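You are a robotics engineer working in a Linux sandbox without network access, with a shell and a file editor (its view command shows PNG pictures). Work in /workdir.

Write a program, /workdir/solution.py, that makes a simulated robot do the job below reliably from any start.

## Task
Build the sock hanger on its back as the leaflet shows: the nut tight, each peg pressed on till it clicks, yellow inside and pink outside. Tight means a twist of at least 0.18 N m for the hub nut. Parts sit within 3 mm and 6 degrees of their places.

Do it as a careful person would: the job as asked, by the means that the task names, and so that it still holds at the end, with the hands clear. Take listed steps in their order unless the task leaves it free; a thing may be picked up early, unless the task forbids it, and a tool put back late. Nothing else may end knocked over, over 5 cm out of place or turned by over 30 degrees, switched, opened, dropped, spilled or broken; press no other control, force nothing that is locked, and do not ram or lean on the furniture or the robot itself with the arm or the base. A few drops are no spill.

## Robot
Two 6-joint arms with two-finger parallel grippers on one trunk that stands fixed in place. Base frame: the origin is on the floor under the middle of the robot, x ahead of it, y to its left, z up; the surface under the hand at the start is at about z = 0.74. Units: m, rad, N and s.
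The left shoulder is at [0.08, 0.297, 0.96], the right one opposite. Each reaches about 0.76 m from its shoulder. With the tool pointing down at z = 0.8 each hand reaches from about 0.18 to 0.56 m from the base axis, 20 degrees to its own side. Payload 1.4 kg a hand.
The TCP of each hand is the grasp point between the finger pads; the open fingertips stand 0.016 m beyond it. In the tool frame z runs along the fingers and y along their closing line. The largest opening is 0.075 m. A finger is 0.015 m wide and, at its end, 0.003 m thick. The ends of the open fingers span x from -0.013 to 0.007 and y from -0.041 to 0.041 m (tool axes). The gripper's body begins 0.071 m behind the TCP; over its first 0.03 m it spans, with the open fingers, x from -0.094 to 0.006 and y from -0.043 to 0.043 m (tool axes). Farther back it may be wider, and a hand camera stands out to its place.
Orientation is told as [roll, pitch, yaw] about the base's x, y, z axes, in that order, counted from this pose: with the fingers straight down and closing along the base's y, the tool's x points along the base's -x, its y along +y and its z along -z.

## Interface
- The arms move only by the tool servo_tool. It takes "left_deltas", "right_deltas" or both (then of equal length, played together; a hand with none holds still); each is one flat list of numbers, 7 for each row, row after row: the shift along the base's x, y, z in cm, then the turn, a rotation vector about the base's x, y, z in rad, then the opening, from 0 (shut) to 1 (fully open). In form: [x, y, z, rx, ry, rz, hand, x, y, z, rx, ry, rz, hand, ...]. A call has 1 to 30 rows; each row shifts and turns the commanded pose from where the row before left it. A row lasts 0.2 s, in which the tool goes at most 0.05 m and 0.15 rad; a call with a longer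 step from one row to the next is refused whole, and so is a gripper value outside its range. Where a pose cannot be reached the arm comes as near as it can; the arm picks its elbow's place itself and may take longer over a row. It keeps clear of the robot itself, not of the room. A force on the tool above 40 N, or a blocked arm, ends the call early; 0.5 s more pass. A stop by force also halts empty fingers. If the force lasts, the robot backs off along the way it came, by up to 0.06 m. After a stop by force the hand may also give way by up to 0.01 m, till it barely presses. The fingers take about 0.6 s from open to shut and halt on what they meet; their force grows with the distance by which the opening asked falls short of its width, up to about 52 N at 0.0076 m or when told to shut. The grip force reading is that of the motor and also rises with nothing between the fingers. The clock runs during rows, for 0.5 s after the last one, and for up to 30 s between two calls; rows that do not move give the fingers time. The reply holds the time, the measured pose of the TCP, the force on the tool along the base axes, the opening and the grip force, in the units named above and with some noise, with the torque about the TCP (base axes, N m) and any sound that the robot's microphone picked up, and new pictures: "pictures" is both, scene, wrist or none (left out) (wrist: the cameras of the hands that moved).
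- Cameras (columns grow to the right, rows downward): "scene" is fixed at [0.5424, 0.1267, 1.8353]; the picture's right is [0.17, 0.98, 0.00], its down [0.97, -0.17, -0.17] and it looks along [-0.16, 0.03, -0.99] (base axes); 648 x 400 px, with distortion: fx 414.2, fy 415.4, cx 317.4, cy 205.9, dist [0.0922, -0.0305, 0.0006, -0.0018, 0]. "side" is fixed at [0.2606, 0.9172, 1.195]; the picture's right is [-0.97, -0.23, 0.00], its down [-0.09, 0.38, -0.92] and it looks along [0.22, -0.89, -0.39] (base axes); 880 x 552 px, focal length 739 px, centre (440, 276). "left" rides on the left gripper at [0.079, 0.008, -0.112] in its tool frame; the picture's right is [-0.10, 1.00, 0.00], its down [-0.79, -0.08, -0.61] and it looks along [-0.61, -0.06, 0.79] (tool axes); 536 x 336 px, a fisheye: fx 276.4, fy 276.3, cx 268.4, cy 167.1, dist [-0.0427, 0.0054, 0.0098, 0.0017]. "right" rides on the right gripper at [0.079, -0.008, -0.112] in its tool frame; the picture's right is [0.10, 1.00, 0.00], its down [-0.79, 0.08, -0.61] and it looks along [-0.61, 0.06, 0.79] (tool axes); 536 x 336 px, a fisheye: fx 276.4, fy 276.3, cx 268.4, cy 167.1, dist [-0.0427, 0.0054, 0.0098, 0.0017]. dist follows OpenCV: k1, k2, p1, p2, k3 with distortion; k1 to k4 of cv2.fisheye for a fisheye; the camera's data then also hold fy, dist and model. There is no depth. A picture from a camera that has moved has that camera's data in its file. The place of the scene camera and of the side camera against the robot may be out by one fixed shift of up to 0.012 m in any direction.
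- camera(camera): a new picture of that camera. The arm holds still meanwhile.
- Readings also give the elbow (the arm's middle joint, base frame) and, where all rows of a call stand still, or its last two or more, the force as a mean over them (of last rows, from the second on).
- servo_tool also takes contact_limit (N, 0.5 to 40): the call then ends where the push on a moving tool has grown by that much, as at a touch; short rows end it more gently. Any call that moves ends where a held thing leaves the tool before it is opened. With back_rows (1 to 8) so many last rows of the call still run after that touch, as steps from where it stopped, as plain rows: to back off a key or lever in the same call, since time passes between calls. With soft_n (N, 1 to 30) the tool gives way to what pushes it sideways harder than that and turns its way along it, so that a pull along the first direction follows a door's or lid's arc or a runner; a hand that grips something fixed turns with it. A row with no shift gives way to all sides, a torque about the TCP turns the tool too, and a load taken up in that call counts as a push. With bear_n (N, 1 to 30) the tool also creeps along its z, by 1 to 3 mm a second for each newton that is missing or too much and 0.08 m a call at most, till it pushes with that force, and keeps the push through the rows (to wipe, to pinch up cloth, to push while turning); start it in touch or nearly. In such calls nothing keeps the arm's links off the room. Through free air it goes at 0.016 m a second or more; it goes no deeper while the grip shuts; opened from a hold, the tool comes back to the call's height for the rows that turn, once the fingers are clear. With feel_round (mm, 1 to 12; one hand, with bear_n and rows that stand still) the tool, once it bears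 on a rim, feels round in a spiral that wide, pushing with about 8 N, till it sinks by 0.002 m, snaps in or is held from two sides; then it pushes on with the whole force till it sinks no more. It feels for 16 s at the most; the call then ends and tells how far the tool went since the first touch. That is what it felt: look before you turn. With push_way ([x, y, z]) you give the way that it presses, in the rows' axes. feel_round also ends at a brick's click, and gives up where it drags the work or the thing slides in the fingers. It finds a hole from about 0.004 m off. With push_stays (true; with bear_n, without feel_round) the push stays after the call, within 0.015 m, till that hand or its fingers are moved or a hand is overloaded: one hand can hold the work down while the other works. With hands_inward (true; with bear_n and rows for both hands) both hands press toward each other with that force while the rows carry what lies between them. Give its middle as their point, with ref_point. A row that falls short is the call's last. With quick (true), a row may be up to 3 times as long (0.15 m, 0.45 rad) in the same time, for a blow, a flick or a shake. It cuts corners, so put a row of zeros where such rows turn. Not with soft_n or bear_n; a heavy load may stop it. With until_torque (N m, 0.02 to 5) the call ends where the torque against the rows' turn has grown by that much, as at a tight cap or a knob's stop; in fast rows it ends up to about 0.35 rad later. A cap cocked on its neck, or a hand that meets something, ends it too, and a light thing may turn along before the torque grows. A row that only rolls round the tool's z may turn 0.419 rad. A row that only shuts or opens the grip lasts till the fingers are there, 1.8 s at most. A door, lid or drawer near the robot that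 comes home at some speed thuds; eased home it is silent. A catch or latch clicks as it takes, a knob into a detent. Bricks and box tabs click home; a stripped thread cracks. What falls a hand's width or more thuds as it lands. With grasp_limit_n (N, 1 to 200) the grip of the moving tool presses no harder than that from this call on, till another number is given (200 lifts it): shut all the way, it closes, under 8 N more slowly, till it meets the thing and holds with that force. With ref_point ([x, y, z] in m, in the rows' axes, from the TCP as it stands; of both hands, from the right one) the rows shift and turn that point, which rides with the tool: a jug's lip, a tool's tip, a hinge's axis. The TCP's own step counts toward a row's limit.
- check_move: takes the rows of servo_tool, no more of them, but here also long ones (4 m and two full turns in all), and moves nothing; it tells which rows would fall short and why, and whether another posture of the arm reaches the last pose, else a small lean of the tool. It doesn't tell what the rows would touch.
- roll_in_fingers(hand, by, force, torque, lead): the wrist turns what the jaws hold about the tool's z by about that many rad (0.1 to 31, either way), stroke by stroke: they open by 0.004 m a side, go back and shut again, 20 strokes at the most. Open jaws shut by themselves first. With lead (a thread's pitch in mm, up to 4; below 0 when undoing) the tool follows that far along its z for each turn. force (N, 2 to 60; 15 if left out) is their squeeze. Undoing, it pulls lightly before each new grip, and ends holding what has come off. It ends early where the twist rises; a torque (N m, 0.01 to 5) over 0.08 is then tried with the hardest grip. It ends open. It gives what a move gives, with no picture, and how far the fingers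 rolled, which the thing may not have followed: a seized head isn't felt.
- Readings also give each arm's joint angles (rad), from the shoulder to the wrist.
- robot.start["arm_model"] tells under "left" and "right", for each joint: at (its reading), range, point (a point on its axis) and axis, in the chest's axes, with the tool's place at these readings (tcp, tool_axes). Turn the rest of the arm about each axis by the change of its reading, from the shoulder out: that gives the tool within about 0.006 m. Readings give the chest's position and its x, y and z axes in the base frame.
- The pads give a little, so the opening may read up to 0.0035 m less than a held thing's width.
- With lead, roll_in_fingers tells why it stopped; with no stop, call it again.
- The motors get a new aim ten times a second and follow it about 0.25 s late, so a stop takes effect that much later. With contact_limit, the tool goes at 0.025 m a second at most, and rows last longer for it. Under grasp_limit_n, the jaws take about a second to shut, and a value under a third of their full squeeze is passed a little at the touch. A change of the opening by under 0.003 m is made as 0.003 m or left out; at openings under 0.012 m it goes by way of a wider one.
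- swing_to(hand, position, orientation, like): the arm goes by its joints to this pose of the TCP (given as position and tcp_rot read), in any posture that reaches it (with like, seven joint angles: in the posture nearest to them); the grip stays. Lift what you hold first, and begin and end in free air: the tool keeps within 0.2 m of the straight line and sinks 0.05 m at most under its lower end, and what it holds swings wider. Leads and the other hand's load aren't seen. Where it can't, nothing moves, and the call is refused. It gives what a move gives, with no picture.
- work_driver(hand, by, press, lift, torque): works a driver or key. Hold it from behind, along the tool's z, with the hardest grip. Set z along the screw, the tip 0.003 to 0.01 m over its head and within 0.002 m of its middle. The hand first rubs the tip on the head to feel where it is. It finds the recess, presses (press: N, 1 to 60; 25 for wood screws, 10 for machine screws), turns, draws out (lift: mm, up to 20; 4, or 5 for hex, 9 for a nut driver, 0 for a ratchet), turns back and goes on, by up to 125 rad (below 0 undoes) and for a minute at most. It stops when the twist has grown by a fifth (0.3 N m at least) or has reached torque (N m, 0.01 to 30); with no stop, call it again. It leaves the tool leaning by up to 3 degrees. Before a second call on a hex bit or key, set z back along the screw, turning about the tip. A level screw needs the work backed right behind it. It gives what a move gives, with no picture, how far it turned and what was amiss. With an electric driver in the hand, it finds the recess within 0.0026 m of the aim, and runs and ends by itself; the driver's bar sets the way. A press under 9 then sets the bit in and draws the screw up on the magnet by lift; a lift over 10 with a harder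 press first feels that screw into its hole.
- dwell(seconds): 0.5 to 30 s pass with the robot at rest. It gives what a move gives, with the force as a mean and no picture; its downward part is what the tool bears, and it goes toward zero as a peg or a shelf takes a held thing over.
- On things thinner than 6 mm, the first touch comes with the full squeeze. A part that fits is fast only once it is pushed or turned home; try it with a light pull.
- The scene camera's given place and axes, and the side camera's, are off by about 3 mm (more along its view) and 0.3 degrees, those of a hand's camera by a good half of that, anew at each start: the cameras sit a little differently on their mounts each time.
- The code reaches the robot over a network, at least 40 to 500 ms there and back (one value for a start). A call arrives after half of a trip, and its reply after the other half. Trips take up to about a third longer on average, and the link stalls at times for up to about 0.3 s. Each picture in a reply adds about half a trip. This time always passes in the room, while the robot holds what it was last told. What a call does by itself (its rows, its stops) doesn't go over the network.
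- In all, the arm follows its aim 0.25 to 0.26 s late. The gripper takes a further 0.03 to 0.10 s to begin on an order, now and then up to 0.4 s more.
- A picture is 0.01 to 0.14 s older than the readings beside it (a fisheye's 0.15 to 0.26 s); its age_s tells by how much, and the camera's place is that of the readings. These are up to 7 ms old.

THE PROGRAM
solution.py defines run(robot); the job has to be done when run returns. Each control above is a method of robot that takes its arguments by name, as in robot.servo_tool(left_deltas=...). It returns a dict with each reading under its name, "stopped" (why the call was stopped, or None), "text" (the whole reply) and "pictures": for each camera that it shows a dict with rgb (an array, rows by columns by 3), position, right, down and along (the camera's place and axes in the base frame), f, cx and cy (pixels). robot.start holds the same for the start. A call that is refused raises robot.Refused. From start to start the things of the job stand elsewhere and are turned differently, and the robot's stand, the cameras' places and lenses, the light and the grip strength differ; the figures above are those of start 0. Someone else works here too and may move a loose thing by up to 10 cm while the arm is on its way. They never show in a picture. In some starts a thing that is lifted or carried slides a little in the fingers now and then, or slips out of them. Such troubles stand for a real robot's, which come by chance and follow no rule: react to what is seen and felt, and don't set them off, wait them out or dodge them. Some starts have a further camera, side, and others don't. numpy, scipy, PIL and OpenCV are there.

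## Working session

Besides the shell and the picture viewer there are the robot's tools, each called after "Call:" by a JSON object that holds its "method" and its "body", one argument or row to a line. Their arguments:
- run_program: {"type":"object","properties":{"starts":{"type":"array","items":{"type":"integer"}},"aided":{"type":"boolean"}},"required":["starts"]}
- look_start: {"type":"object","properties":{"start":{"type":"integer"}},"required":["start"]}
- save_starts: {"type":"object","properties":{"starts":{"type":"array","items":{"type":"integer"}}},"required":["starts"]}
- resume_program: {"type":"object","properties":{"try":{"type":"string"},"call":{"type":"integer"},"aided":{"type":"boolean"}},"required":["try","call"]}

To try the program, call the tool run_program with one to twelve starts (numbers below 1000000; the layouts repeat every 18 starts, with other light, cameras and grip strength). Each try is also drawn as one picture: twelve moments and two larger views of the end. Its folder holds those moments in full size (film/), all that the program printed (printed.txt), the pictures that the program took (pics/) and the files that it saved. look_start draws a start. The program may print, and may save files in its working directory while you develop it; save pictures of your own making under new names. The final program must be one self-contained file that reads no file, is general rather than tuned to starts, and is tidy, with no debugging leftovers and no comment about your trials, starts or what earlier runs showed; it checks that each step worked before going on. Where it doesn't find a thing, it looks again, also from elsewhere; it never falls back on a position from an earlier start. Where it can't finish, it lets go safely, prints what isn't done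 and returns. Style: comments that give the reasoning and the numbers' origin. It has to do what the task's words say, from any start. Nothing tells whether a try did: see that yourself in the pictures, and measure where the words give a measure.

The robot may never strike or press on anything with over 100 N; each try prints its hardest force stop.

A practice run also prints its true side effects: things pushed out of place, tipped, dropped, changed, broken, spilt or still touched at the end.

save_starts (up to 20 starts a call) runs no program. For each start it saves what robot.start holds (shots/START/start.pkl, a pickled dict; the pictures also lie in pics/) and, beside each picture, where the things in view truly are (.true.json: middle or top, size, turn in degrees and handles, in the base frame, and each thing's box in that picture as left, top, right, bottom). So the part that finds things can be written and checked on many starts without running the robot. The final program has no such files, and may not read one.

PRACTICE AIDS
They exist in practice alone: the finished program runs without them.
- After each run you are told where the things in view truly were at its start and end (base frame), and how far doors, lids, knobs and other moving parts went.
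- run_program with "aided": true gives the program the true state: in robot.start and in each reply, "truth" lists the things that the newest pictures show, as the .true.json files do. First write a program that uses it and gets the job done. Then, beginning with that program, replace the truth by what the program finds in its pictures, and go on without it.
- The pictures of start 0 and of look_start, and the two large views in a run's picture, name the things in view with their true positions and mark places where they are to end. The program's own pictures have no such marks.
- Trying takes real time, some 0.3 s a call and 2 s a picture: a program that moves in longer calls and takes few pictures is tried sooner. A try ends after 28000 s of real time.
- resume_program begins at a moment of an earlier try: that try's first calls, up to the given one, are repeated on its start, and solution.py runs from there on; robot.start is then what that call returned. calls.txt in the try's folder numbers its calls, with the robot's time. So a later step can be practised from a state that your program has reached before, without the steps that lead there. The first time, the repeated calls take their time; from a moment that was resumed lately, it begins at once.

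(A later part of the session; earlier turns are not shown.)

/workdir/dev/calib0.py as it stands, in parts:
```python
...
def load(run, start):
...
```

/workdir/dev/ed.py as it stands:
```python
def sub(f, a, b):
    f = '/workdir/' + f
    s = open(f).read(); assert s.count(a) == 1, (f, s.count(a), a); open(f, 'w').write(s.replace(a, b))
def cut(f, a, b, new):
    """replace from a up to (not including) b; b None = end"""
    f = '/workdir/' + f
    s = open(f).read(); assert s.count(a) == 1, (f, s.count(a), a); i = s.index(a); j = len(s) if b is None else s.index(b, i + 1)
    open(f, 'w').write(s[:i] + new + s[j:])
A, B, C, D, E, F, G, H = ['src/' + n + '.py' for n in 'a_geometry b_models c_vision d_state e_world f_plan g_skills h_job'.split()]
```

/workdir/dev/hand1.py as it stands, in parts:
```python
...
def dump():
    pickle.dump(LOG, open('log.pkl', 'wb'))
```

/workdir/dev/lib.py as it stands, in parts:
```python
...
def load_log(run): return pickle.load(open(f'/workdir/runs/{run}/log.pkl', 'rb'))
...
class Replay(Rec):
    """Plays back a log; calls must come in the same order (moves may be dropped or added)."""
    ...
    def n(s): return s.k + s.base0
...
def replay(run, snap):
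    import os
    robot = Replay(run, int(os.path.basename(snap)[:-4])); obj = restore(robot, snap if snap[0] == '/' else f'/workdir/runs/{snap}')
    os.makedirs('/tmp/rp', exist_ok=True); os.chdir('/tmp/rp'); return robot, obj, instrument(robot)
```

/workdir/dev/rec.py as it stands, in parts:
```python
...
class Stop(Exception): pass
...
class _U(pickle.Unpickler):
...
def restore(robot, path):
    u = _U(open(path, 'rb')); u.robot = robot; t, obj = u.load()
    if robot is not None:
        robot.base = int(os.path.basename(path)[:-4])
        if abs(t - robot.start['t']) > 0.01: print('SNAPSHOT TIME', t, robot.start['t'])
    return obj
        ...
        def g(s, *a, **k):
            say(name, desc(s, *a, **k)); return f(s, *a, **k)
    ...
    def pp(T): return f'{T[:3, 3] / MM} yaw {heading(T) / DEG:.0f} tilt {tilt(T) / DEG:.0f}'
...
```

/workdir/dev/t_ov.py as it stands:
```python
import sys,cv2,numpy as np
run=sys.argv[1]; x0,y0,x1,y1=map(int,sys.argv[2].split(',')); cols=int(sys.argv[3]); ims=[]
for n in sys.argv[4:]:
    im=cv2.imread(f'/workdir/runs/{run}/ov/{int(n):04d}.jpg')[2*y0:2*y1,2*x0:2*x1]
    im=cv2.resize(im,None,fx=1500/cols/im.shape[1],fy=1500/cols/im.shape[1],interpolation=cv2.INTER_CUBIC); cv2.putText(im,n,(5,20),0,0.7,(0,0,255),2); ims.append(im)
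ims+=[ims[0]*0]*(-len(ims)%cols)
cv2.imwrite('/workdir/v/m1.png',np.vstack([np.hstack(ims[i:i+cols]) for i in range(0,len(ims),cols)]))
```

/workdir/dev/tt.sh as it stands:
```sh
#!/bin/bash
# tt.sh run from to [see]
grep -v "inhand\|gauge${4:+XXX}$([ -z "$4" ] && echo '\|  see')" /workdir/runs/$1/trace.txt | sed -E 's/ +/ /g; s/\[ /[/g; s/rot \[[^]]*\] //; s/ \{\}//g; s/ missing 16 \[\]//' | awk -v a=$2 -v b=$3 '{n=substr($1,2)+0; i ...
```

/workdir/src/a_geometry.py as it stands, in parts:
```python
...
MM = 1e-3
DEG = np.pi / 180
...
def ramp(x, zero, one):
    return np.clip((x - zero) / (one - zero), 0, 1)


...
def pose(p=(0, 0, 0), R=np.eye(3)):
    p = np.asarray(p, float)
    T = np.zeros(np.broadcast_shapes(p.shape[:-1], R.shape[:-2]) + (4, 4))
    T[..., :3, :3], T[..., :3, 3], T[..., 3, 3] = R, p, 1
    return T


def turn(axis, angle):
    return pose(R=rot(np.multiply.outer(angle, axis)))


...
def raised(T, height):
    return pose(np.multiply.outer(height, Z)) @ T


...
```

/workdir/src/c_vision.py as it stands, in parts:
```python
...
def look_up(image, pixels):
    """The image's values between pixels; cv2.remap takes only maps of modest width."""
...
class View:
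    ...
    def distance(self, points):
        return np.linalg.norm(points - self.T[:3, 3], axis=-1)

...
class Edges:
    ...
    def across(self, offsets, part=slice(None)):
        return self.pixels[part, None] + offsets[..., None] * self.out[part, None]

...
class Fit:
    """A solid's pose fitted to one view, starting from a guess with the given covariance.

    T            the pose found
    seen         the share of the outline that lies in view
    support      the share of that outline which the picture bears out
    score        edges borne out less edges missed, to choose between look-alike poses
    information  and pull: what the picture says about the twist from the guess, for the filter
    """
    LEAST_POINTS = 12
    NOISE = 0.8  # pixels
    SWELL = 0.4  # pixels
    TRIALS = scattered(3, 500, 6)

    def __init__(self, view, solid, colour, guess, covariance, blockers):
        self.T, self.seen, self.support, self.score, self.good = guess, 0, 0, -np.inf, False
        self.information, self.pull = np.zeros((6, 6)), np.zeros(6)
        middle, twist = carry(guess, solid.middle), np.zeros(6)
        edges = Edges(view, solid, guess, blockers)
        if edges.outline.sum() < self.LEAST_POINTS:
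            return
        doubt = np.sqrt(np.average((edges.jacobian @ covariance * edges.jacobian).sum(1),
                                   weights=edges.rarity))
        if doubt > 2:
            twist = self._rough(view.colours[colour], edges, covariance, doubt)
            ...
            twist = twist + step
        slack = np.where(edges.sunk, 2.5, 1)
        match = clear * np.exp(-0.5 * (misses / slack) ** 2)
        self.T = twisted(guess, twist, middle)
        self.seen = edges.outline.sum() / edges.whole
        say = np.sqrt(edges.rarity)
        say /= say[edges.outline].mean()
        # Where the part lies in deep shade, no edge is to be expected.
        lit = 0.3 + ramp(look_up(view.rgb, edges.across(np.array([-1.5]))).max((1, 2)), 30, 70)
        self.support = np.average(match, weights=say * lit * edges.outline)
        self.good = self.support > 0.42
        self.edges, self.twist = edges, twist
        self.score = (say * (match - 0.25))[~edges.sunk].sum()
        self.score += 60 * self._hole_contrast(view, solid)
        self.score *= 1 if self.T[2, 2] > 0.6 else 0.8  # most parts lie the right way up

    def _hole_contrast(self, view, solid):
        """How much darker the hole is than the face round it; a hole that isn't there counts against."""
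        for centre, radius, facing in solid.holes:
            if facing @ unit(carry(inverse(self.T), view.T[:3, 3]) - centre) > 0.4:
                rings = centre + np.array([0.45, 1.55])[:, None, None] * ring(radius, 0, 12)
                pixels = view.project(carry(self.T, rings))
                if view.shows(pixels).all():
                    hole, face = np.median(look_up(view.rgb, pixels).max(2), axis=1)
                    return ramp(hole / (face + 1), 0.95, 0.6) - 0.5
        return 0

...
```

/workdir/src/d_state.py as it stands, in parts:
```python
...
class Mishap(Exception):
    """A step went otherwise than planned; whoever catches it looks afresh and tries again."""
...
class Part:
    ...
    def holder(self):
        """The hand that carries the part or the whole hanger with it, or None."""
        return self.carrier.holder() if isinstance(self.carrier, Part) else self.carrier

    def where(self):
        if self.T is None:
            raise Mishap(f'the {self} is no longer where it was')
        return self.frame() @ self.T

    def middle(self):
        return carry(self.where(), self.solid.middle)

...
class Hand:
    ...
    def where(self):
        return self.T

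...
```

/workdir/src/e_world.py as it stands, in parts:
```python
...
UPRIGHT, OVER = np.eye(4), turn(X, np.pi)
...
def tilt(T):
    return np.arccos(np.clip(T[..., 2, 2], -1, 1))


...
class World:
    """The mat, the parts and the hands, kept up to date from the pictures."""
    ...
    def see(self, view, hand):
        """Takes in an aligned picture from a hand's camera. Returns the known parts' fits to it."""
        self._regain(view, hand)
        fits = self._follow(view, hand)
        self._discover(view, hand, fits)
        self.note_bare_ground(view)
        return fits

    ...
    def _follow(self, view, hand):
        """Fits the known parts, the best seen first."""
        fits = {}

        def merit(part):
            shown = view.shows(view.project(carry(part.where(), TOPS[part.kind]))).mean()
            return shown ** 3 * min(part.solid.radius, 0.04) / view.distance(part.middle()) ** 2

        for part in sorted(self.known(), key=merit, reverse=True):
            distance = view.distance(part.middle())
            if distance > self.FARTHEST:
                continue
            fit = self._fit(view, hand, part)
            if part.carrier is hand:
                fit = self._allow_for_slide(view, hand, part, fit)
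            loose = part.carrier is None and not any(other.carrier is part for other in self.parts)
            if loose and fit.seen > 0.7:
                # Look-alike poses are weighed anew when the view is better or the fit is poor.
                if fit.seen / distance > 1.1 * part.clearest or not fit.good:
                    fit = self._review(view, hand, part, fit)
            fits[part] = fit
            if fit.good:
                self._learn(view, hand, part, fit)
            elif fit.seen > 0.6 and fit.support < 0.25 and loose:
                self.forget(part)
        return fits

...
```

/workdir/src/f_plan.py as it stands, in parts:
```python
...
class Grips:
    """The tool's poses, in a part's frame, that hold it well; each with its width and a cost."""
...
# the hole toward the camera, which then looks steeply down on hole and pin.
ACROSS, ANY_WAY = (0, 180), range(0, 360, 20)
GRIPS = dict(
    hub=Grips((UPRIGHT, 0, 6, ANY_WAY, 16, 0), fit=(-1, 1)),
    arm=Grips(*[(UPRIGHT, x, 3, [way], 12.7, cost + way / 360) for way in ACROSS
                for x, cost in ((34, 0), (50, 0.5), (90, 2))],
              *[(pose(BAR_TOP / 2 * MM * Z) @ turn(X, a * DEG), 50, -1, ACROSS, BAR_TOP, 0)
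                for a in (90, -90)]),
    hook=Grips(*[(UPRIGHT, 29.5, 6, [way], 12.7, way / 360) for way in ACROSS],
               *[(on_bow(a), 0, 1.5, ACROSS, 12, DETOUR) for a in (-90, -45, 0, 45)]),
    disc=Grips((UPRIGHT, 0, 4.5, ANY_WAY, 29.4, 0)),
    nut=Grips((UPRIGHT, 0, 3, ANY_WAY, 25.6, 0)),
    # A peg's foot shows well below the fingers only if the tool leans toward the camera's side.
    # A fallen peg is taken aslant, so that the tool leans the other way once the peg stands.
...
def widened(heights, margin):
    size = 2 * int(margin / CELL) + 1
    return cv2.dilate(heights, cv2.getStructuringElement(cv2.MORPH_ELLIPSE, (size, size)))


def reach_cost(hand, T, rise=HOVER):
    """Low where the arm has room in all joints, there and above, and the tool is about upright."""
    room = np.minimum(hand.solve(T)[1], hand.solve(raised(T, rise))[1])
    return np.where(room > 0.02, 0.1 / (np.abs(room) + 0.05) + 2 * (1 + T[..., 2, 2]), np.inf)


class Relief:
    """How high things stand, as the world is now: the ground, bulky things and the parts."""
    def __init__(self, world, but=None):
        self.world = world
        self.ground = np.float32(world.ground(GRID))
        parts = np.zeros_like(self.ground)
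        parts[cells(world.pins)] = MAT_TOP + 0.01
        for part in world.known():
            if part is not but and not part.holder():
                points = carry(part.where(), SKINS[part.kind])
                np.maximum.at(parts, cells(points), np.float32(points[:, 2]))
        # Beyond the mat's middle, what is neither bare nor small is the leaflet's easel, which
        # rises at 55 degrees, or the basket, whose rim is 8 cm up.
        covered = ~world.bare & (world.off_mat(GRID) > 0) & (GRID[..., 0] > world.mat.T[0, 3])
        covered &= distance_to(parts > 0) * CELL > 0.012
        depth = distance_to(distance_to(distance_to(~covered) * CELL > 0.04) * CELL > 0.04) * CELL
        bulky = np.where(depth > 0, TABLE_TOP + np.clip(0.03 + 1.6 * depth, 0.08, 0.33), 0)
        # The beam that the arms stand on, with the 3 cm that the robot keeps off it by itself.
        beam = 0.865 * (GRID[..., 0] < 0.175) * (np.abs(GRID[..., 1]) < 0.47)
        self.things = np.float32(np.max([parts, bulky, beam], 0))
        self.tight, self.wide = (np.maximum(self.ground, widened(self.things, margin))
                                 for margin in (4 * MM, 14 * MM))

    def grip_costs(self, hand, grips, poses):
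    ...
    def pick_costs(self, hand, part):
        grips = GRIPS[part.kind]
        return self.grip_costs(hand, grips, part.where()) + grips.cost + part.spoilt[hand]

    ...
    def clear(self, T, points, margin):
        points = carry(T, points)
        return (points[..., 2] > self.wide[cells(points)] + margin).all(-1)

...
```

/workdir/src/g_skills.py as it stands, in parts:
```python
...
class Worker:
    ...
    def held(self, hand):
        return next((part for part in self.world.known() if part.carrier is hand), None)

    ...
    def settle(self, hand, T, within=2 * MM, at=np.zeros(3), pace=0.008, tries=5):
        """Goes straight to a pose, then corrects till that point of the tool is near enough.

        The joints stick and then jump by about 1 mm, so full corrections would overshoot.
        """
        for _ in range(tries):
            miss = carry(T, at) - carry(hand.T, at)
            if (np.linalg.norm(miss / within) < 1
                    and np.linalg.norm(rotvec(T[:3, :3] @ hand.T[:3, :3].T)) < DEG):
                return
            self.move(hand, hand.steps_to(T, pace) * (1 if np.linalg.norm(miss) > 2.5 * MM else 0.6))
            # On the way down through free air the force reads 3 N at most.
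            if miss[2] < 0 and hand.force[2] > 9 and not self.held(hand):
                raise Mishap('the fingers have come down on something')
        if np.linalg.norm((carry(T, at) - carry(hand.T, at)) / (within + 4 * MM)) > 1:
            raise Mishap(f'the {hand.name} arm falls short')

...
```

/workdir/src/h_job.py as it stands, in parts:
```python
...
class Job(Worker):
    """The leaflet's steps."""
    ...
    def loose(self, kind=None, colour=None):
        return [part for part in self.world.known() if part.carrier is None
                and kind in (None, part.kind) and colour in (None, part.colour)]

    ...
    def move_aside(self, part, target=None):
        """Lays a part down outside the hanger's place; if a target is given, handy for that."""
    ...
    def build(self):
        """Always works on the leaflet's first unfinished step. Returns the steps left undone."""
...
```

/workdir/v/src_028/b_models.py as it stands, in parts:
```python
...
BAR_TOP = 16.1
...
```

View /workdir/v/m1.png

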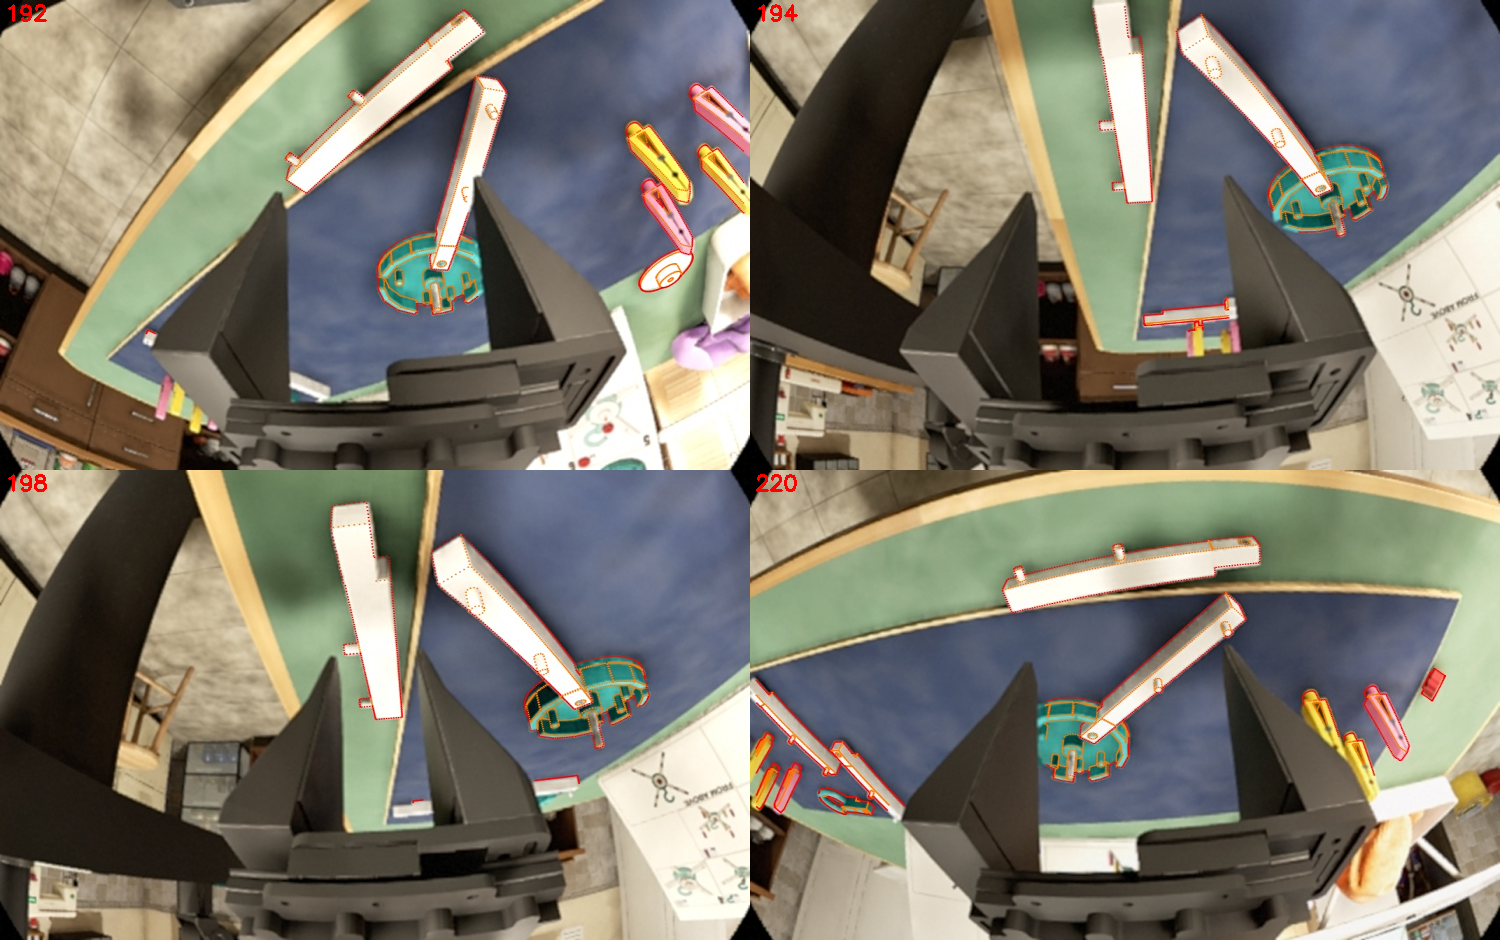

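```bash
cd /workdir/dev; W=230 bash tt.sh 030_start12 366 464 see | cut -c1-230; ls ../runs/030_start12/snap | sort -n | tr '\n' ' '
```

```text
[366 t846] see left 0.2s warm:0.9/0.81 ypeg:0.9/0.90 ppeg:1.0/0.91 ppeg:0.8/0.84 ypeg:0.6/0.92 wdisc:0.9/0.67
[370 t851] see left 0.9s warm:1.0/0.84 ypeg:0.8/0.85 ppeg:1.0/0.91 ypeg:0.7/0.80 wdisc:0.6/0.62
[373 t856] put_down white arm [430.38 203.03 756.18] yaw -12 tilt 30
[380 t872] see left 0.2s ppeg:0.5/0.76 warm:0.8/0.72 wdisc:0.6/0.65 warm:0.9/0.65 thub:0.3/0.61
[380 t872] take white arm left cost 1.3 at [470.14 222.79 746.99] yaw -28 tilt 0 lean 26 w 13 to [459.27 -49.65 746.82] yaw -45 tilt 0
[382 t876] see left 0.8s warm:0.9/0.67 wdisc:1.0/0.81 warm:0.8/0.83 thub:0.7/0.68 warm:0.4/0.72 thook:0.4/0.75 warm:0.3/0.64
[382 t876] take white arm left cost 2.7 at [581.03 166.43 747.03] yaw 167 tilt 0 lean 26 w 13 to [283.15 -52.8 740. ] yaw 90 tilt 0
[384 t880] see left 0.2s wdisc:0.8/0.91 warm:0.9/0.83 warm:0.6/0.66 thub:0.3/0.63
[388 t884] see left 0.9s wdisc:1.0/0.86 warm:0.7/0.68 warm:0.8/0.81 thub:0.1/0.65
[392 t890] put_down white arm [283.15 -52.8 740. ] yaw 90 tilt 0
[398 t902] see left 0.2s thub:0.9/0.68 warm:0.7/0.70 warm:0.7/0.63 warm:0.6/0.99 warm:0.3/0.69
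[398 t902] take white arm right cost 1.0 at [283.13 -53.01 740. ] yaw 90 tilt 0 lean 17 w 13 to [458.94 -49.66 746.81] yaw -45 tilt 0
[401 t915] see right 0.2s warm:1.0/0.63 warm:0.8/0.76 thub:0.7/0.73 warm:0.8/0.85 thook:0.1/0.40 warm:0.3/0.96
[405 t919] see right 0.2s warm:1.0/0.62 warm:0.7/0.73 warm:0.8/0.71 thook:0.5/0.74 thub:0.5/0.68 warm:0.4/0.93
[411 t930] see right 0.2s warm*:0.6/0.26 warm:0.7/0.91 ypeg:1.0/0.87 ppeg:1.0/0.85 ppeg:0.5/0.43 ypeg:0.8/0.76 thub:0.4/0.61 warm:0.1/0.96
[411 t930] MISHAP the white arm is not clearly seen in the fingers
[412 t932] put_down white arm [295.18 -230.84 740. ] yaw 93 tilt 0
[418 t946] see right 0.2s ypeg:0.8/0.85 warm:0.9/0.70 warm:0.6/0.86 thub:0.4/0.88 warm:0.4/0.65 warm:0.8/0.64 ppeg:0.3/0.87
[418 t946] look_at [0.44 -0.03 0.77] 0.3
[420 t951] see right 0.2s thub:0.8/0.80 thook:1.0/0.72 warm:0.8/0.88 ypeg:1.0/0.95 ppeg:1.0/0.92 ppeg:1.0/0.90 ypeg:1.0/0.92 warm:0.7/0.84 warm:0.5/0.92
[420 t951] take white arm right cost 1.7 at [295.76 -231.93 740. ] yaw 93 tilt 0 lean 9 w 13 to [458.85 -49.48 746.78] yaw -45 tilt 0
[422 t956] see right 0.5s ypeg:1.0/0.80 warm:1.0/0.63 warm:0.2/0.73 thub:0.4/0.89 warm:0.3/0.76 ppeg:0.4/0.86
[425 t959] see right 0.2s warm:1.0/0.60 warm:0.6/0.87 ypeg:0.8/0.86 thub:0.4/0.84 warm:0.1/0.75 ppeg:0.1/0.96
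[431 t971] see right 0.3s warm*:0.5/0.26 warm:0.8/0.91 ypeg:1.0/0.87 ppeg:0.9/0.93 ppeg:0.7/0.42 ypeg:0.4/0.81 thub:0.4/0.54 warm:0.2/0.96
[431 t971] MISHAP the white arm is not clearly seen in the fingers
[432 t972] put_down white arm [507.64 -165.69 747. ] yaw -80 tilt 0
[439 t985] see right 0.1s warm:1.0/0.71 ppeg:0.8/0.78 ypeg:1.0/0.89 ypeg:0.2/0.70 ppeg:1.0/0.80
[439 t985] look_at [0.44 -0.03 0.77] 0.3
[441 t989] see right 0.3s thub:0.8/0.77 thook:1.0/0.74 warm:0.8/0.84 ypeg:1.0/0.93 ppeg:1.0/0.91 warm:0.9/0.51 ppeg:1.0/0.86 ypeg:1.0/0.89 warm:0.7/0.81 warm:0.5/0.94
[441 t989] take white arm right cost 2.3 at [509.99 -164.79 747. ] yaw -79 tilt 0 lean 9 w 13 to [458.78 -49.62 746.75] yaw -45 tilt 0
[443 t995] see right 0.2s ppeg:1.0/0.83 ppeg:1.0/0.81 ypeg:1.0/0.84 warm:0.8/0.79 ypeg:0.7/0.79 warm:0.5/0.67 thub:0.7/0.74 warm:0.5/0.67
[447 t1000] see right 0.8s ypeg:1.0/0.76 ppeg:1.0/0.77 warm:0.8/0.87 ppeg:0.9/0.66 ypeg:1.0/0.83 warm:0.3/0.63
[452 t1007] see right 0.2s warm*:0.5/0.82 thub:0.6/0.83 warm:1.0/0.86 warm:1.0/0.81 warm:0.1/0.86 thook:0.3/0.81 wdisc:1.0/0.77
[455 t1011] see right 0.2s warm*:0.5/0.82 thub:0.2/0.33 warm:0.8/0.71 warm:0.7/0.83 warm:0.1/0.73 ypeg:0.7/0.91 ppeg:0.6/0.93
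[457 t1014] PRESS arm 6 [0.51 -0.12 13.59] -> [0.61 -0.19 -0.65] depth 10.2 f 4.2
[458 t1017] PRESS arm 6 [0.61 -0.19 -0.65] -> [0.8 -0.24 -0.75] depth 9.8 f 7.9
[462 t1021] see right 0.3s warm:0.8/0.76 ppeg:0.7/0.94 thub:0.8/0.34 ypeg:0.8/0.92 warm:0.6/0.69 warm:0.6/0.77 warm:0.4/0.85
[462 t1021] take teal hook right cost 2.0 at [422.93 159.27 746.91] yaw -144 tilt 0 lean 26 w 13 to [439.93 -57.28 746.69] yaw -90 tilt 0
[464 t1027] see right 0.2s warm:1.0/0.78 thook:0.8/0.78 ypeg:0.6/0.87 wdisc:1.0/0.48 ppeg:0.8/0.86 thub:0.3/0.78 warm:0.1/0.98
20.pkl 39.pkl 64.pkl 70.pkl 85.pkl 224.pkl 240.pkl 258.pkl 282.pkl 310.pkl 330.pkl 346.pkl 364.pkl 380.pkl 382.pkl 398.pkl 420.pkl 441.pkl 462.pkl 491.pkl 515.pkl 529.pkl 559.pkl 739.pkl 822.pkl 854.pkl 873.pkl 909.pkl 945.pkl 982.pkl 999.pkl 1098.pkl 1204.pkl 1313.pkl 1416.pkl 1515.pkl 1616.pkl 1714.pkl 1817.pkl 1933.pkl 
```

```bash
cd /workdir/dev; python t_ov.py 030_start12 0,0,536,336 3 380 382 398 401 411 422 443 447 452 2>&1 | tail -3
```

```text
(no output)
```

View /workdir/v/m1.png

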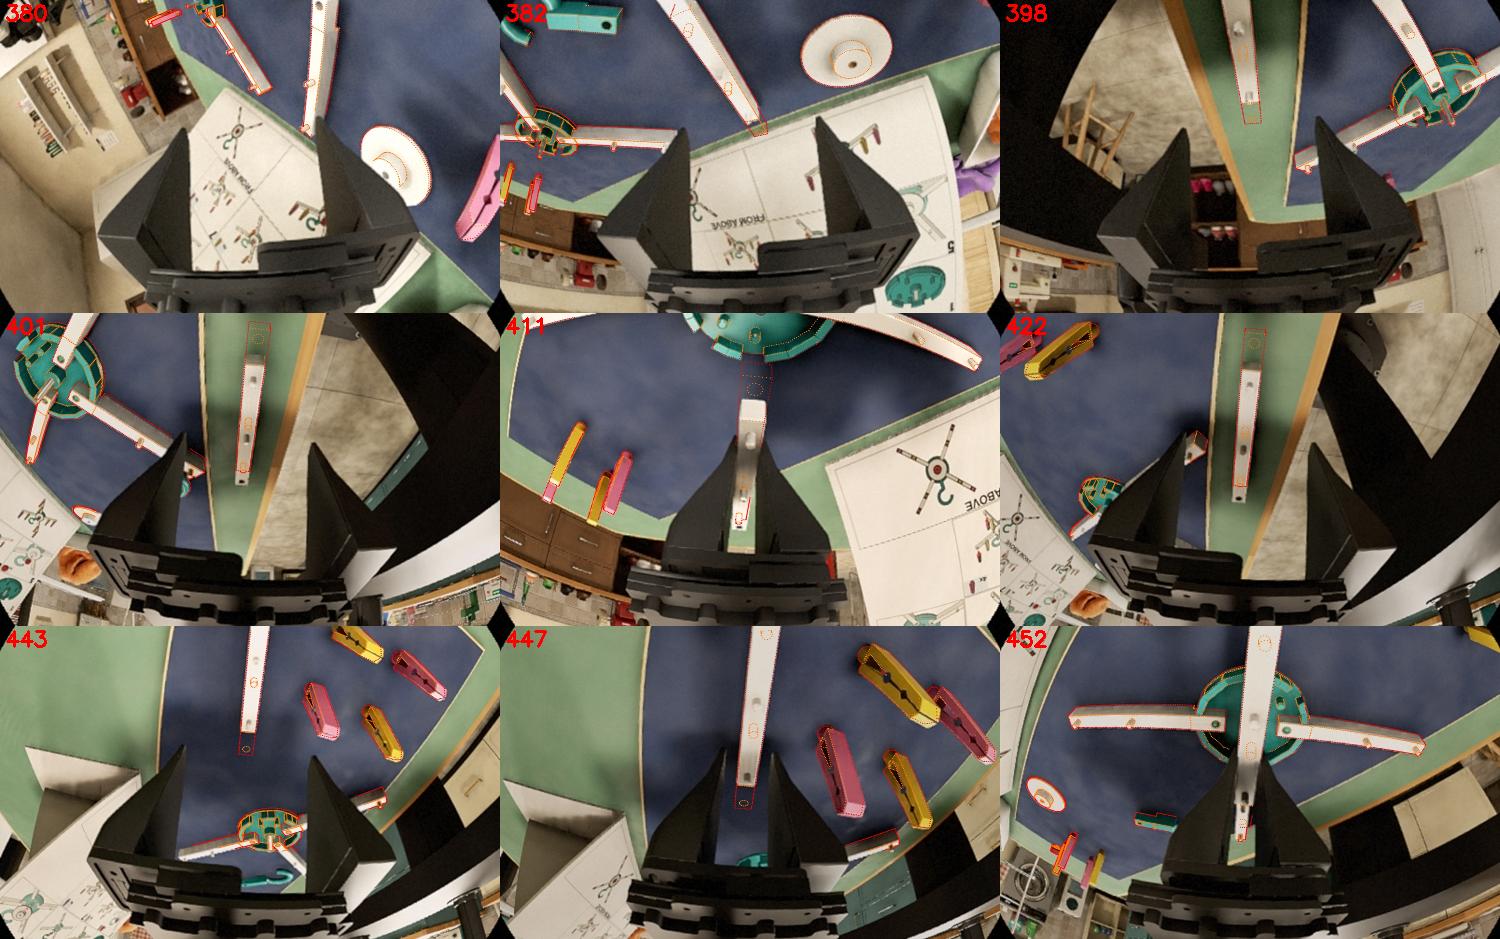

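```bash
cd /workdir/dev; cat > z.py <<'E'
from ed import *
sub(C, """    score        edges borne out less edges missed, to choose between look-alike poses
""", """    score        edges borne out less edges missed, to choose between look-alike poses
    flawed       whether the solid stands out over bare ground or shows no hole where it has one
""")
sub(C, """        self.T, self.seen, self.support, self.score, self.good = guess, 0, 0, -np.inf, False
""", """        self.T, self.seen, self.support, self.score = guess, 0, 0, -np.inf
        self.good = self.flawed = False
""")
sub(C, """        lit = 0.3 + ramp(look_up(view.rgb, edges.across(np.array([-1.5]))).max((1, 2)), 30, 70)
        self.support = np.average(match, weights=say * lit * edges.outline)
        self.good = self.support > 0.42
        self.edges, self.twist = edges, twist
        self.score = (say * (match - 0.25))[~edges.sunk].sum()
        self.score += 60 * self._hole_contrast(view, solid)
""", """        inside = edges.across(np.array([-1.5]))[:, 0]
        lit = 0.3 + ramp(look_up(view.rgb, inside).max(1), 30, 70)
        self.support = np.average(match, weights=say * lit * edges.outline)
        self.good = self.support > 0.42
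        self.edges, self.twist = edges, twist
        bare = look_up(view.colours['ground'], inside) * (1 - clear) * (edges.outline & ~edges.sunk)
        hole = self._hole_contrast(view, solid)
        self.bare, self.hole = np.average(bare, weights=say * edges.outline), hole
        self.flawed = self.bare > 0.06 or hole < -0.3
        self.score = (say * (match - 0.25 - bare))[~edges.sunk].sum() + 60 * hole
""")
E
python z.py
cat > t_flaw.py <<'E'
"""t_flaw.py run [from to]: replays each step from its snapshot and lists the fits."""
from lib import *
import os
run = sys.argv[1]; lo, hi = map(int, sys.argv[2:4]) if len(sys.argv) > 2 else (0, 9999)
snaps = sorted(int(f[:-4]) for f in os.listdir(f'/workdir/runs/{run}/snap'))
out = []; see = World.see; log = load_log(run); load_log = lambda r: log
def see2(w, view, hand):
    fits = see(w, view, hand)
    for p, f in fits.items():
        if f.seen > 0 and p.T is not None:
            out.append((run, robot.n(), p.kind, 'held' if p.holder() else 'mounted' if p.carrier else 'loose', f.seen, f.support, f.bare, f.hole, view.distance(p.middle()), tilt(p.where())))
    return fits
World.see = see2
fm = Job.find_missing
for s in snaps:
    if not lo <= s <= hi: continue
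    robot = Replay(run, s); job = restore(robot, f'/workdir/runs/{run}/snap/{s}.pkl'); n = [0]
    def fm2(j):
        n[0] += 1
        if n[0] > 1: raise Stop()
        return fm(j)
    Job.find_missing = fm2
    try: job.build()
    except Exception as e: pass
pickle.dump(out, open(f'/workdir/v/flaw_{run}.pkl', 'wb')); print(run, len(out))
E
(time python t_flaw.py 030_start9 > /tmp/a.txt 2>&1; python t_flaw.py 030_start12 330 470 >> /tmp/a.txt 2>&1) & (python t_flaw.py 030_start14 > /tmp/b.txt 2>&1;  python t_flaw.py 030_start13 >> /tmp/b.txt 2>&1) ; wait; tail -3 /tmp/a.txt /tmp/b.txt
```

```text
real	2m6.331s
user	2m4.232s
sys	0m1.979s
tail: option used in invalid context -- 3
```

```bash
cd /workdir/dev; cat /tmp/a.txt /tmp/b.txt | grep -v Trying | tail; cat > z.py <<'E'
import pickle, numpy as np
np.set_printoptions(precision=2, suppress=True, linewidth=170)
R = sum((pickle.load(open(f'/workdir/v/flaw_030_start{s}.pkl','rb')) for s in (9,13,14)), [])
for kind in ('hub','arm','hook','disc','nut','peg'):
  for st in ('loose','held','mounted'):
    r = np.array([x[4:] for x in R if x[2]==kind and x[3]==st and x[4]>0.4 and x[5]>0.42])
    if len(r):
        h = r[r[:,3]!=0,3]
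        print(kind, st, len(r), 'bare', np.percentile(r[:,2],[50,90,97,100]), 'hole', len(h), np.percentile(h,[0,3,10,50]) if len(h) else '')
print([ (x[0][-2:],x[1],x[2],x[3],*np.round(x[4:9],2).tolist()) for x in R if x[3]!='mounted' and x[2] in('arm','hook') and x[4]>0.4 and x[5]>0.42 and (x[6]>0.04 or x[7]<-0.2)])
for x in pickle.load(open('/workdir/v/flaw_030_start12.pkl','rb')):
    if x[2]=='arm' and x[3]!='mounted' and x[1]>=378: print(x[1], x[3], np.array(x[4:]))
E
python z.py
```

```text
030_start9 1156
030_start12 222
030_start14 1244
030_start13 1483
hub loose 295 bare [0.   0.01 0.02 0.06] hole 0 
arm loose 170 bare [0.   0.01 0.15 0.37] hole 127 [-0.5 -0.5 -0.5  0.5]
arm held 25 bare [0.   0.01 0.04 0.11] hole 25 [-0.41  0.07  0.5   0.5 ]
arm mounted 813 bare [0.   0.02 0.08 0.15] hole 763 [-0.5 -0.5 -0.5 -0.5]
hook loose 53 bare [0.   0.   0.01 0.02] hole 47 [-0.5  -0.44  0.24  0.5 ]
hook mounted 181 bare [0.   0.01 0.02 0.04] hole 173 [-0.5 -0.5 -0.5 -0.5]
disc loose 67 bare [0. 0. 0. 0.] hole 54 [-0.5  -0.27  0.1   0.5 ]
disc held 6 bare [0.   0.03 0.04 0.05] hole 6 [0.5 0.5 0.5 0.5]
disc mounted 189 bare [0.   0.   0.   0.01] hole 184 [-0.5 -0.5 -0.5 -0.5]
nut loose 29 bare [0. 0. 0. 0.] hole 24 [-0.12 -0.09 -0.06  0.5 ]
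nut held 9 bare [0. 0. 0. 0.] hole 9 [0.08 0.08 0.09 0.5 ]
nut mounted 173 bare [0. 0. 0. 0.] hole 168 [-0.5   0.05  0.44  0.5 ]
peg loose 690 bare [0.   0.   0.   0.04] hole 0 
peg held 76 bare [0.   0.05 0.06 0.08] hole 0 
peg mounted 342 bare [0.   0.   0.01 0.02] hole 0 
[('t9', 25, 'arm', 'loose', 0.55, 0.78, 0.0, -0.38, 0.42), ('t9', 40, 'arm', 'loose', 0.73, 0.68, 0.0, -0.5, 0.24), ('t9', 46, 'arm', 'loose', 0.6, 0.65, 0.0, -0.5, 0.2), ('t9', 51, 'arm', 'loose', 0.84, 0.86, 0.0, -0.5, 0.23), ('t9', 51, 'arm', 'loose', 0.62, 0.69, 0.0, -0.5, 0.26), ('t9', 54, 'arm', 'loose', 0.8, 0.88, 0.0, -0.5, 0.21), ('t9', 54, 'arm', 'loose', 0.41, 0.69, 0.0, -0.5, 0.24), ('t9', 86, 'arm', 'loose', 1.0, 0.77, 0.0, -0.4, 0.34), ('t9', 115, 'arm', 'loose', 1.0, 0.72, 0.0, -0.25, 0.35), ('t9', 127, 'hook', 'loose', 0.82, 0.53, 0.0, -0.35, 0.28), ('t9', 133, 'hook', 'loose', 0.58, 0.66, 0.0, -0.5, 0.23), ('13', 24, 'hook', 'loose', 0.6, 0.57, 0.0, -0.5, 0.32), ('13', 52, 'arm', 'loose', 0.65, 0.77, 0.0, -0.5, 0.3), ('13', 90, 'arm', 'loose', 0.46, 0.61, 0.01, -0.5, 0.37), ('13', 95, 'arm', 'loose', 0.45, 0.54, 0.19, 0.0, 0.18), ('13', 99, 'arm', 'loose', 0.47, 0.51, 0.25, 0.0, 0.15), ('13', 118, 'arm', 'loose', 0.75, 0.62, 0.0, -0.5, 0.35), ('13', 170, 'arm', 'loose', 0.75, 0.84, 0.0, -0.5, 0.36), ('13', 175, 'arm', 'loose', 1.0, 0.78, 0.0, -0.5, 0.27), ('13', 183, 'arm', 'loose', 0.79, 0.53, 0.37, -0.5, 0.21), ('13', 236, 'arm', 'loose', 0.76, 0.6, 0.16, 0.0, 0.3), ('13', 277, 'arm', 'held', 0.51, 0.82, 0.11, 0.5, 0.16), ('14', 56, 'arm', 'loose', 0.7, 0.59, 0.15, -0.5, 0.38), ('14', 63, 'arm', 'loose', 0.5, 0.47, 0.32, -0.5, 0.35), ('14', 65, 'arm', 'loose', 1.0, 0.94, 0.09, 0.5, 0.21), ('14', 65, 'arm', 'loose', 1.0, 0.92, 0.05, 0.5, 0.22), ('14', 70, 'arm', 'loose', 0.62, 0.83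, 0.07, 0.5, 0.18), ('14', 91, 'arm', 'loose', 1.0, 0.82, 0.09, 0.5, 0.17), ('14', 99, 'arm', 'held', 0.48, 0.72, 0.0, -0.41, 0.16), ('14', 153, 'arm', 'loose', 0.85, 0.84, 0.0, -0.5, 0.21), ('14', 163, 'arm', 'loose', 1.0, 0.91, 0.04, 0.5, 0.2), ('14', 167, 'arm', 'loose', 1.0, 0.92, 0.07, 0.5, 0.17), ('14', 184, 'arm', 'loose', 0.76, 0.88, 0.0, -0.5, 0.26)]
380 loose [0.79 0.72 0.   0.   0.21 0.  ]
382 loose [0.81 0.89 0.   0.   0.17 0.  ]
384 loose [ 0.65  0.66  0.12 -0.5   0.16  0.  ]
388 loose [ 0.74  0.68  0.05 -0.5   0.13  0.  ]
398 loose [ 0.67  0.63  0.28 -0.5   0.15  0.  ]
401 loose [ 1.    0.63  0.07 -0.46  0.2   0.  ]
405 loose [ 1.    0.62  0.06 -0.42  0.17  0.  ]
411 held [ 0.59  0.26  0.27 -0.5   0.16  0.  ]
418 loose [ 0.95  0.7   0.08 -0.5   0.2   0.  ]
422 loose [ 1.    0.63  0.07 -0.5   0.2   0.  ]
425 loose [ 1.    0.6   0.13 -0.44  0.17  0.  ]
431 held [ 0.55  0.26  0.13 -0.5   0.16  0.  ]
439 loose [ 1.    0.71  0.24 -0.5   0.22  0.  ]
441 loose [ 0.92  0.51  0.22 -0.5   0.41  0.  ]
443 loose [ 0.75  0.79  0.33 -0.5   0.2   0.  ]
447 loose [ 0.85  0.87  0.29 -0.5   0.15  0.  ]
452 held [ 0.49  0.82  0.   -0.5   0.14  0.  ]
455 held [ 0.5   0.82  0.06 -0.5   0.14  0.01]
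```

```bash
cd /workdir/dev; cat > z.py <<'E'
from ed import *
sub(C, """        self.bare, self.hole = np.average(bare, weights=say * edges.outline), hole
        self.flawed = self.bare > 0.06 or hole < -0.3
""", """        self.flawed = np.average(bare, weights=say * edges.outline) > 0.1 or hole < -0.3
""")
sub(C, "view.T[:3, 3]) - centre) > 0.4:", "view.T[:3, 3]) - centre) > 0.55:")
sub(E_ if 'E_' in globals() else E, "> 1.1 * part.clearest or not fit.good:", "> 1.1 * part.clearest or fit.flawed or not fit.good:")
sub(E, """        if fit.good:
            part.clearest = fit.seen / view.distance(part.middle())
        return fit
""", """        if fit.good:
            part.clearest = fit.seen / view.distance(part.middle()) * (0.7 if fit.flawed else 1)
        return fit
""")
sub(G, """            if miss[2] < 0 and hand.force[2] > 9 and not self.held(hand):
                raise Mishap('the fingers have come down on something')
""", """            if miss[2] < 0 and hand.force[2] > 8 and not self.held(hand):
                if hand.T[2, 3] > T[2, 3] + 3 * MM:
                    raise Mishap('the fingers have come down on something')
                T = raised(T, hand.T[2, 3] - T[2, 3] + MM)  # they are on the ground, which will do
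""")
sub(F, """              *[(pose(BAR_TOP / 2 * MM * Z) @ turn(X, a * DEG), 50, -1, ACROSS, BAR_TOP, 0)
                for a in (90, -90)]),
    hook=Grips(*[(UPRIGHT, 29.5, 6, [way], 12.7, way / 360) for way in ACROSS],
""", """              (UPRIGHT, 50, STEP, ACROSS, 12.7, 2.5), (UPRIGHT, 90, STEP, ACROSS, 12.7, 3),
              *[(pose(BAR_TOP / 2 * MM * Z) @ turn(X, a * DEG), x, z - 6.35, ACROSS, BAR_TOP, cost)
                for a in (90, -90) for x in (50, 96) for z, cost in ((5, 0), (STEP, 2))]),
    hook=Grips(*[(UPRIGHT, 29.5, 6, [way], 12.7, way / 360) for way in ACROSS],
               (UPRIGHT, 29.5, STEP, ACROSS, 12.7, 2),
""")
sub(F, """    disc=Grips((UPRIGHT, 0, 4.5, ANY_WAY, 29.4, 0)),
    nut=Grips((UPRIGHT, 0, 3, ANY_WAY, 25.6, 0)),
""", """    disc=Grips((UPRIGHT, 0, 4.5, ANY_WAY, 29.4, 0)),
    nut=Grips((UPRIGHT, 0, 3, ANY_WAY, 25.6, 0)),
""")
sub(F, """ACROSS, ANY_WAY = (0, 180), range(0, 360, 20)
""", """ACROSS, ANY_WAY = (0, 180), range(0, 360, 20)
STEP = 8  # mm; beside the mat's edge a part is held so high that one finger stays over the mat
""")
sub(F, """        self.tight, self.wide = (np.maximum(self.ground, widened(self.things, margin))
                                 for margin in (4 * MM, 14 * MM))
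""", """        self.tight = widened(np.maximum(self.ground, self.things), 4 * MM)
        self.wide = np.maximum(self.tight, widened(self.things, 14 * MM))
""")
E
python z.py; cat ed.py; cat > z.py <<'E'
from lib import *
robot, job, say = replay('030_start4', '030_start4/snap/168.pkl')
w = job.world
for p in w.parts: p.spoilt.clear()
part = [p for p in job.loose('arm') if tilt(p.T) > 1][0]
relief = Relief(w, part); g = GRIPS['arm']; print(len(g.T))
for h in job.hands:
    c = relief.pick_costs(h, part); r = reach_cost(h, part.where() @ g.T)
    print(h.name, [(int(k), round(float(c[k]),1)) for k in np.flatnonzero(np.isfinite(c))])
def take(s, plan): print(plan.hand.name, plan.cost, plan.number, say.pp(plan.target)); raise Stop()
Job.take = take
t=time.time()
try: job.move_aside(part)
except Stop: print(time.time()-t)
E
python z.py
```

```text
def sub(f, a, b):
    f = '/workdir/' + f
    s = open(f).read(); assert s.count(a) == 1, (f, s.count(a), a); open(f, 'w').write(s.replace(a, b))
def cut(f, a, b, new):
    """replace from a up to (not including) b; b None = end"""
    f = '/workdir/' + f
    s = open(f).read(); assert s.count(a) == 1, (f, s.count(a), a); i = s.index(a); j = len(s) if b is None else s.index(b, i + 1)
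    open(f, 'w').write(s[:i] + new + s[j:])
A, B, C, D, E, F, G, H = ['src/' + n + '.py' for n in 'a_geometry b_models c_vision d_state e_world f_plan g_skills h_job'.split()]
338
left [(262, 3.4), (264, 3.2), (266, 3.0), (268, 2.2), (270, 2.1), (272, 2.1), (273, 3.4), (274, 2.2), (275, 3.2), (276, 2.3), (277, 3.1), (278, 2.4), (280, 2.7), (314, 2.7), (316, 2.5), (318, 2.3), (320, 2.2), (322, 2.1), (324, 2.1), (326, 2.2), (327, 3.3), (328, 2.3), (329, 2.8), (330, 2.5), (331, 3.4), (332, 3.0)]
right [(263, 2.6), (265, 2.5), (267, 2.9), (315, 2.6), (317, 2.4), (319, 2.4), (321, 2.6)]
left 4.075055939908342 272 [430.59 365.73 753.35] yaw -93 tilt 90
1.5066521167755127
```

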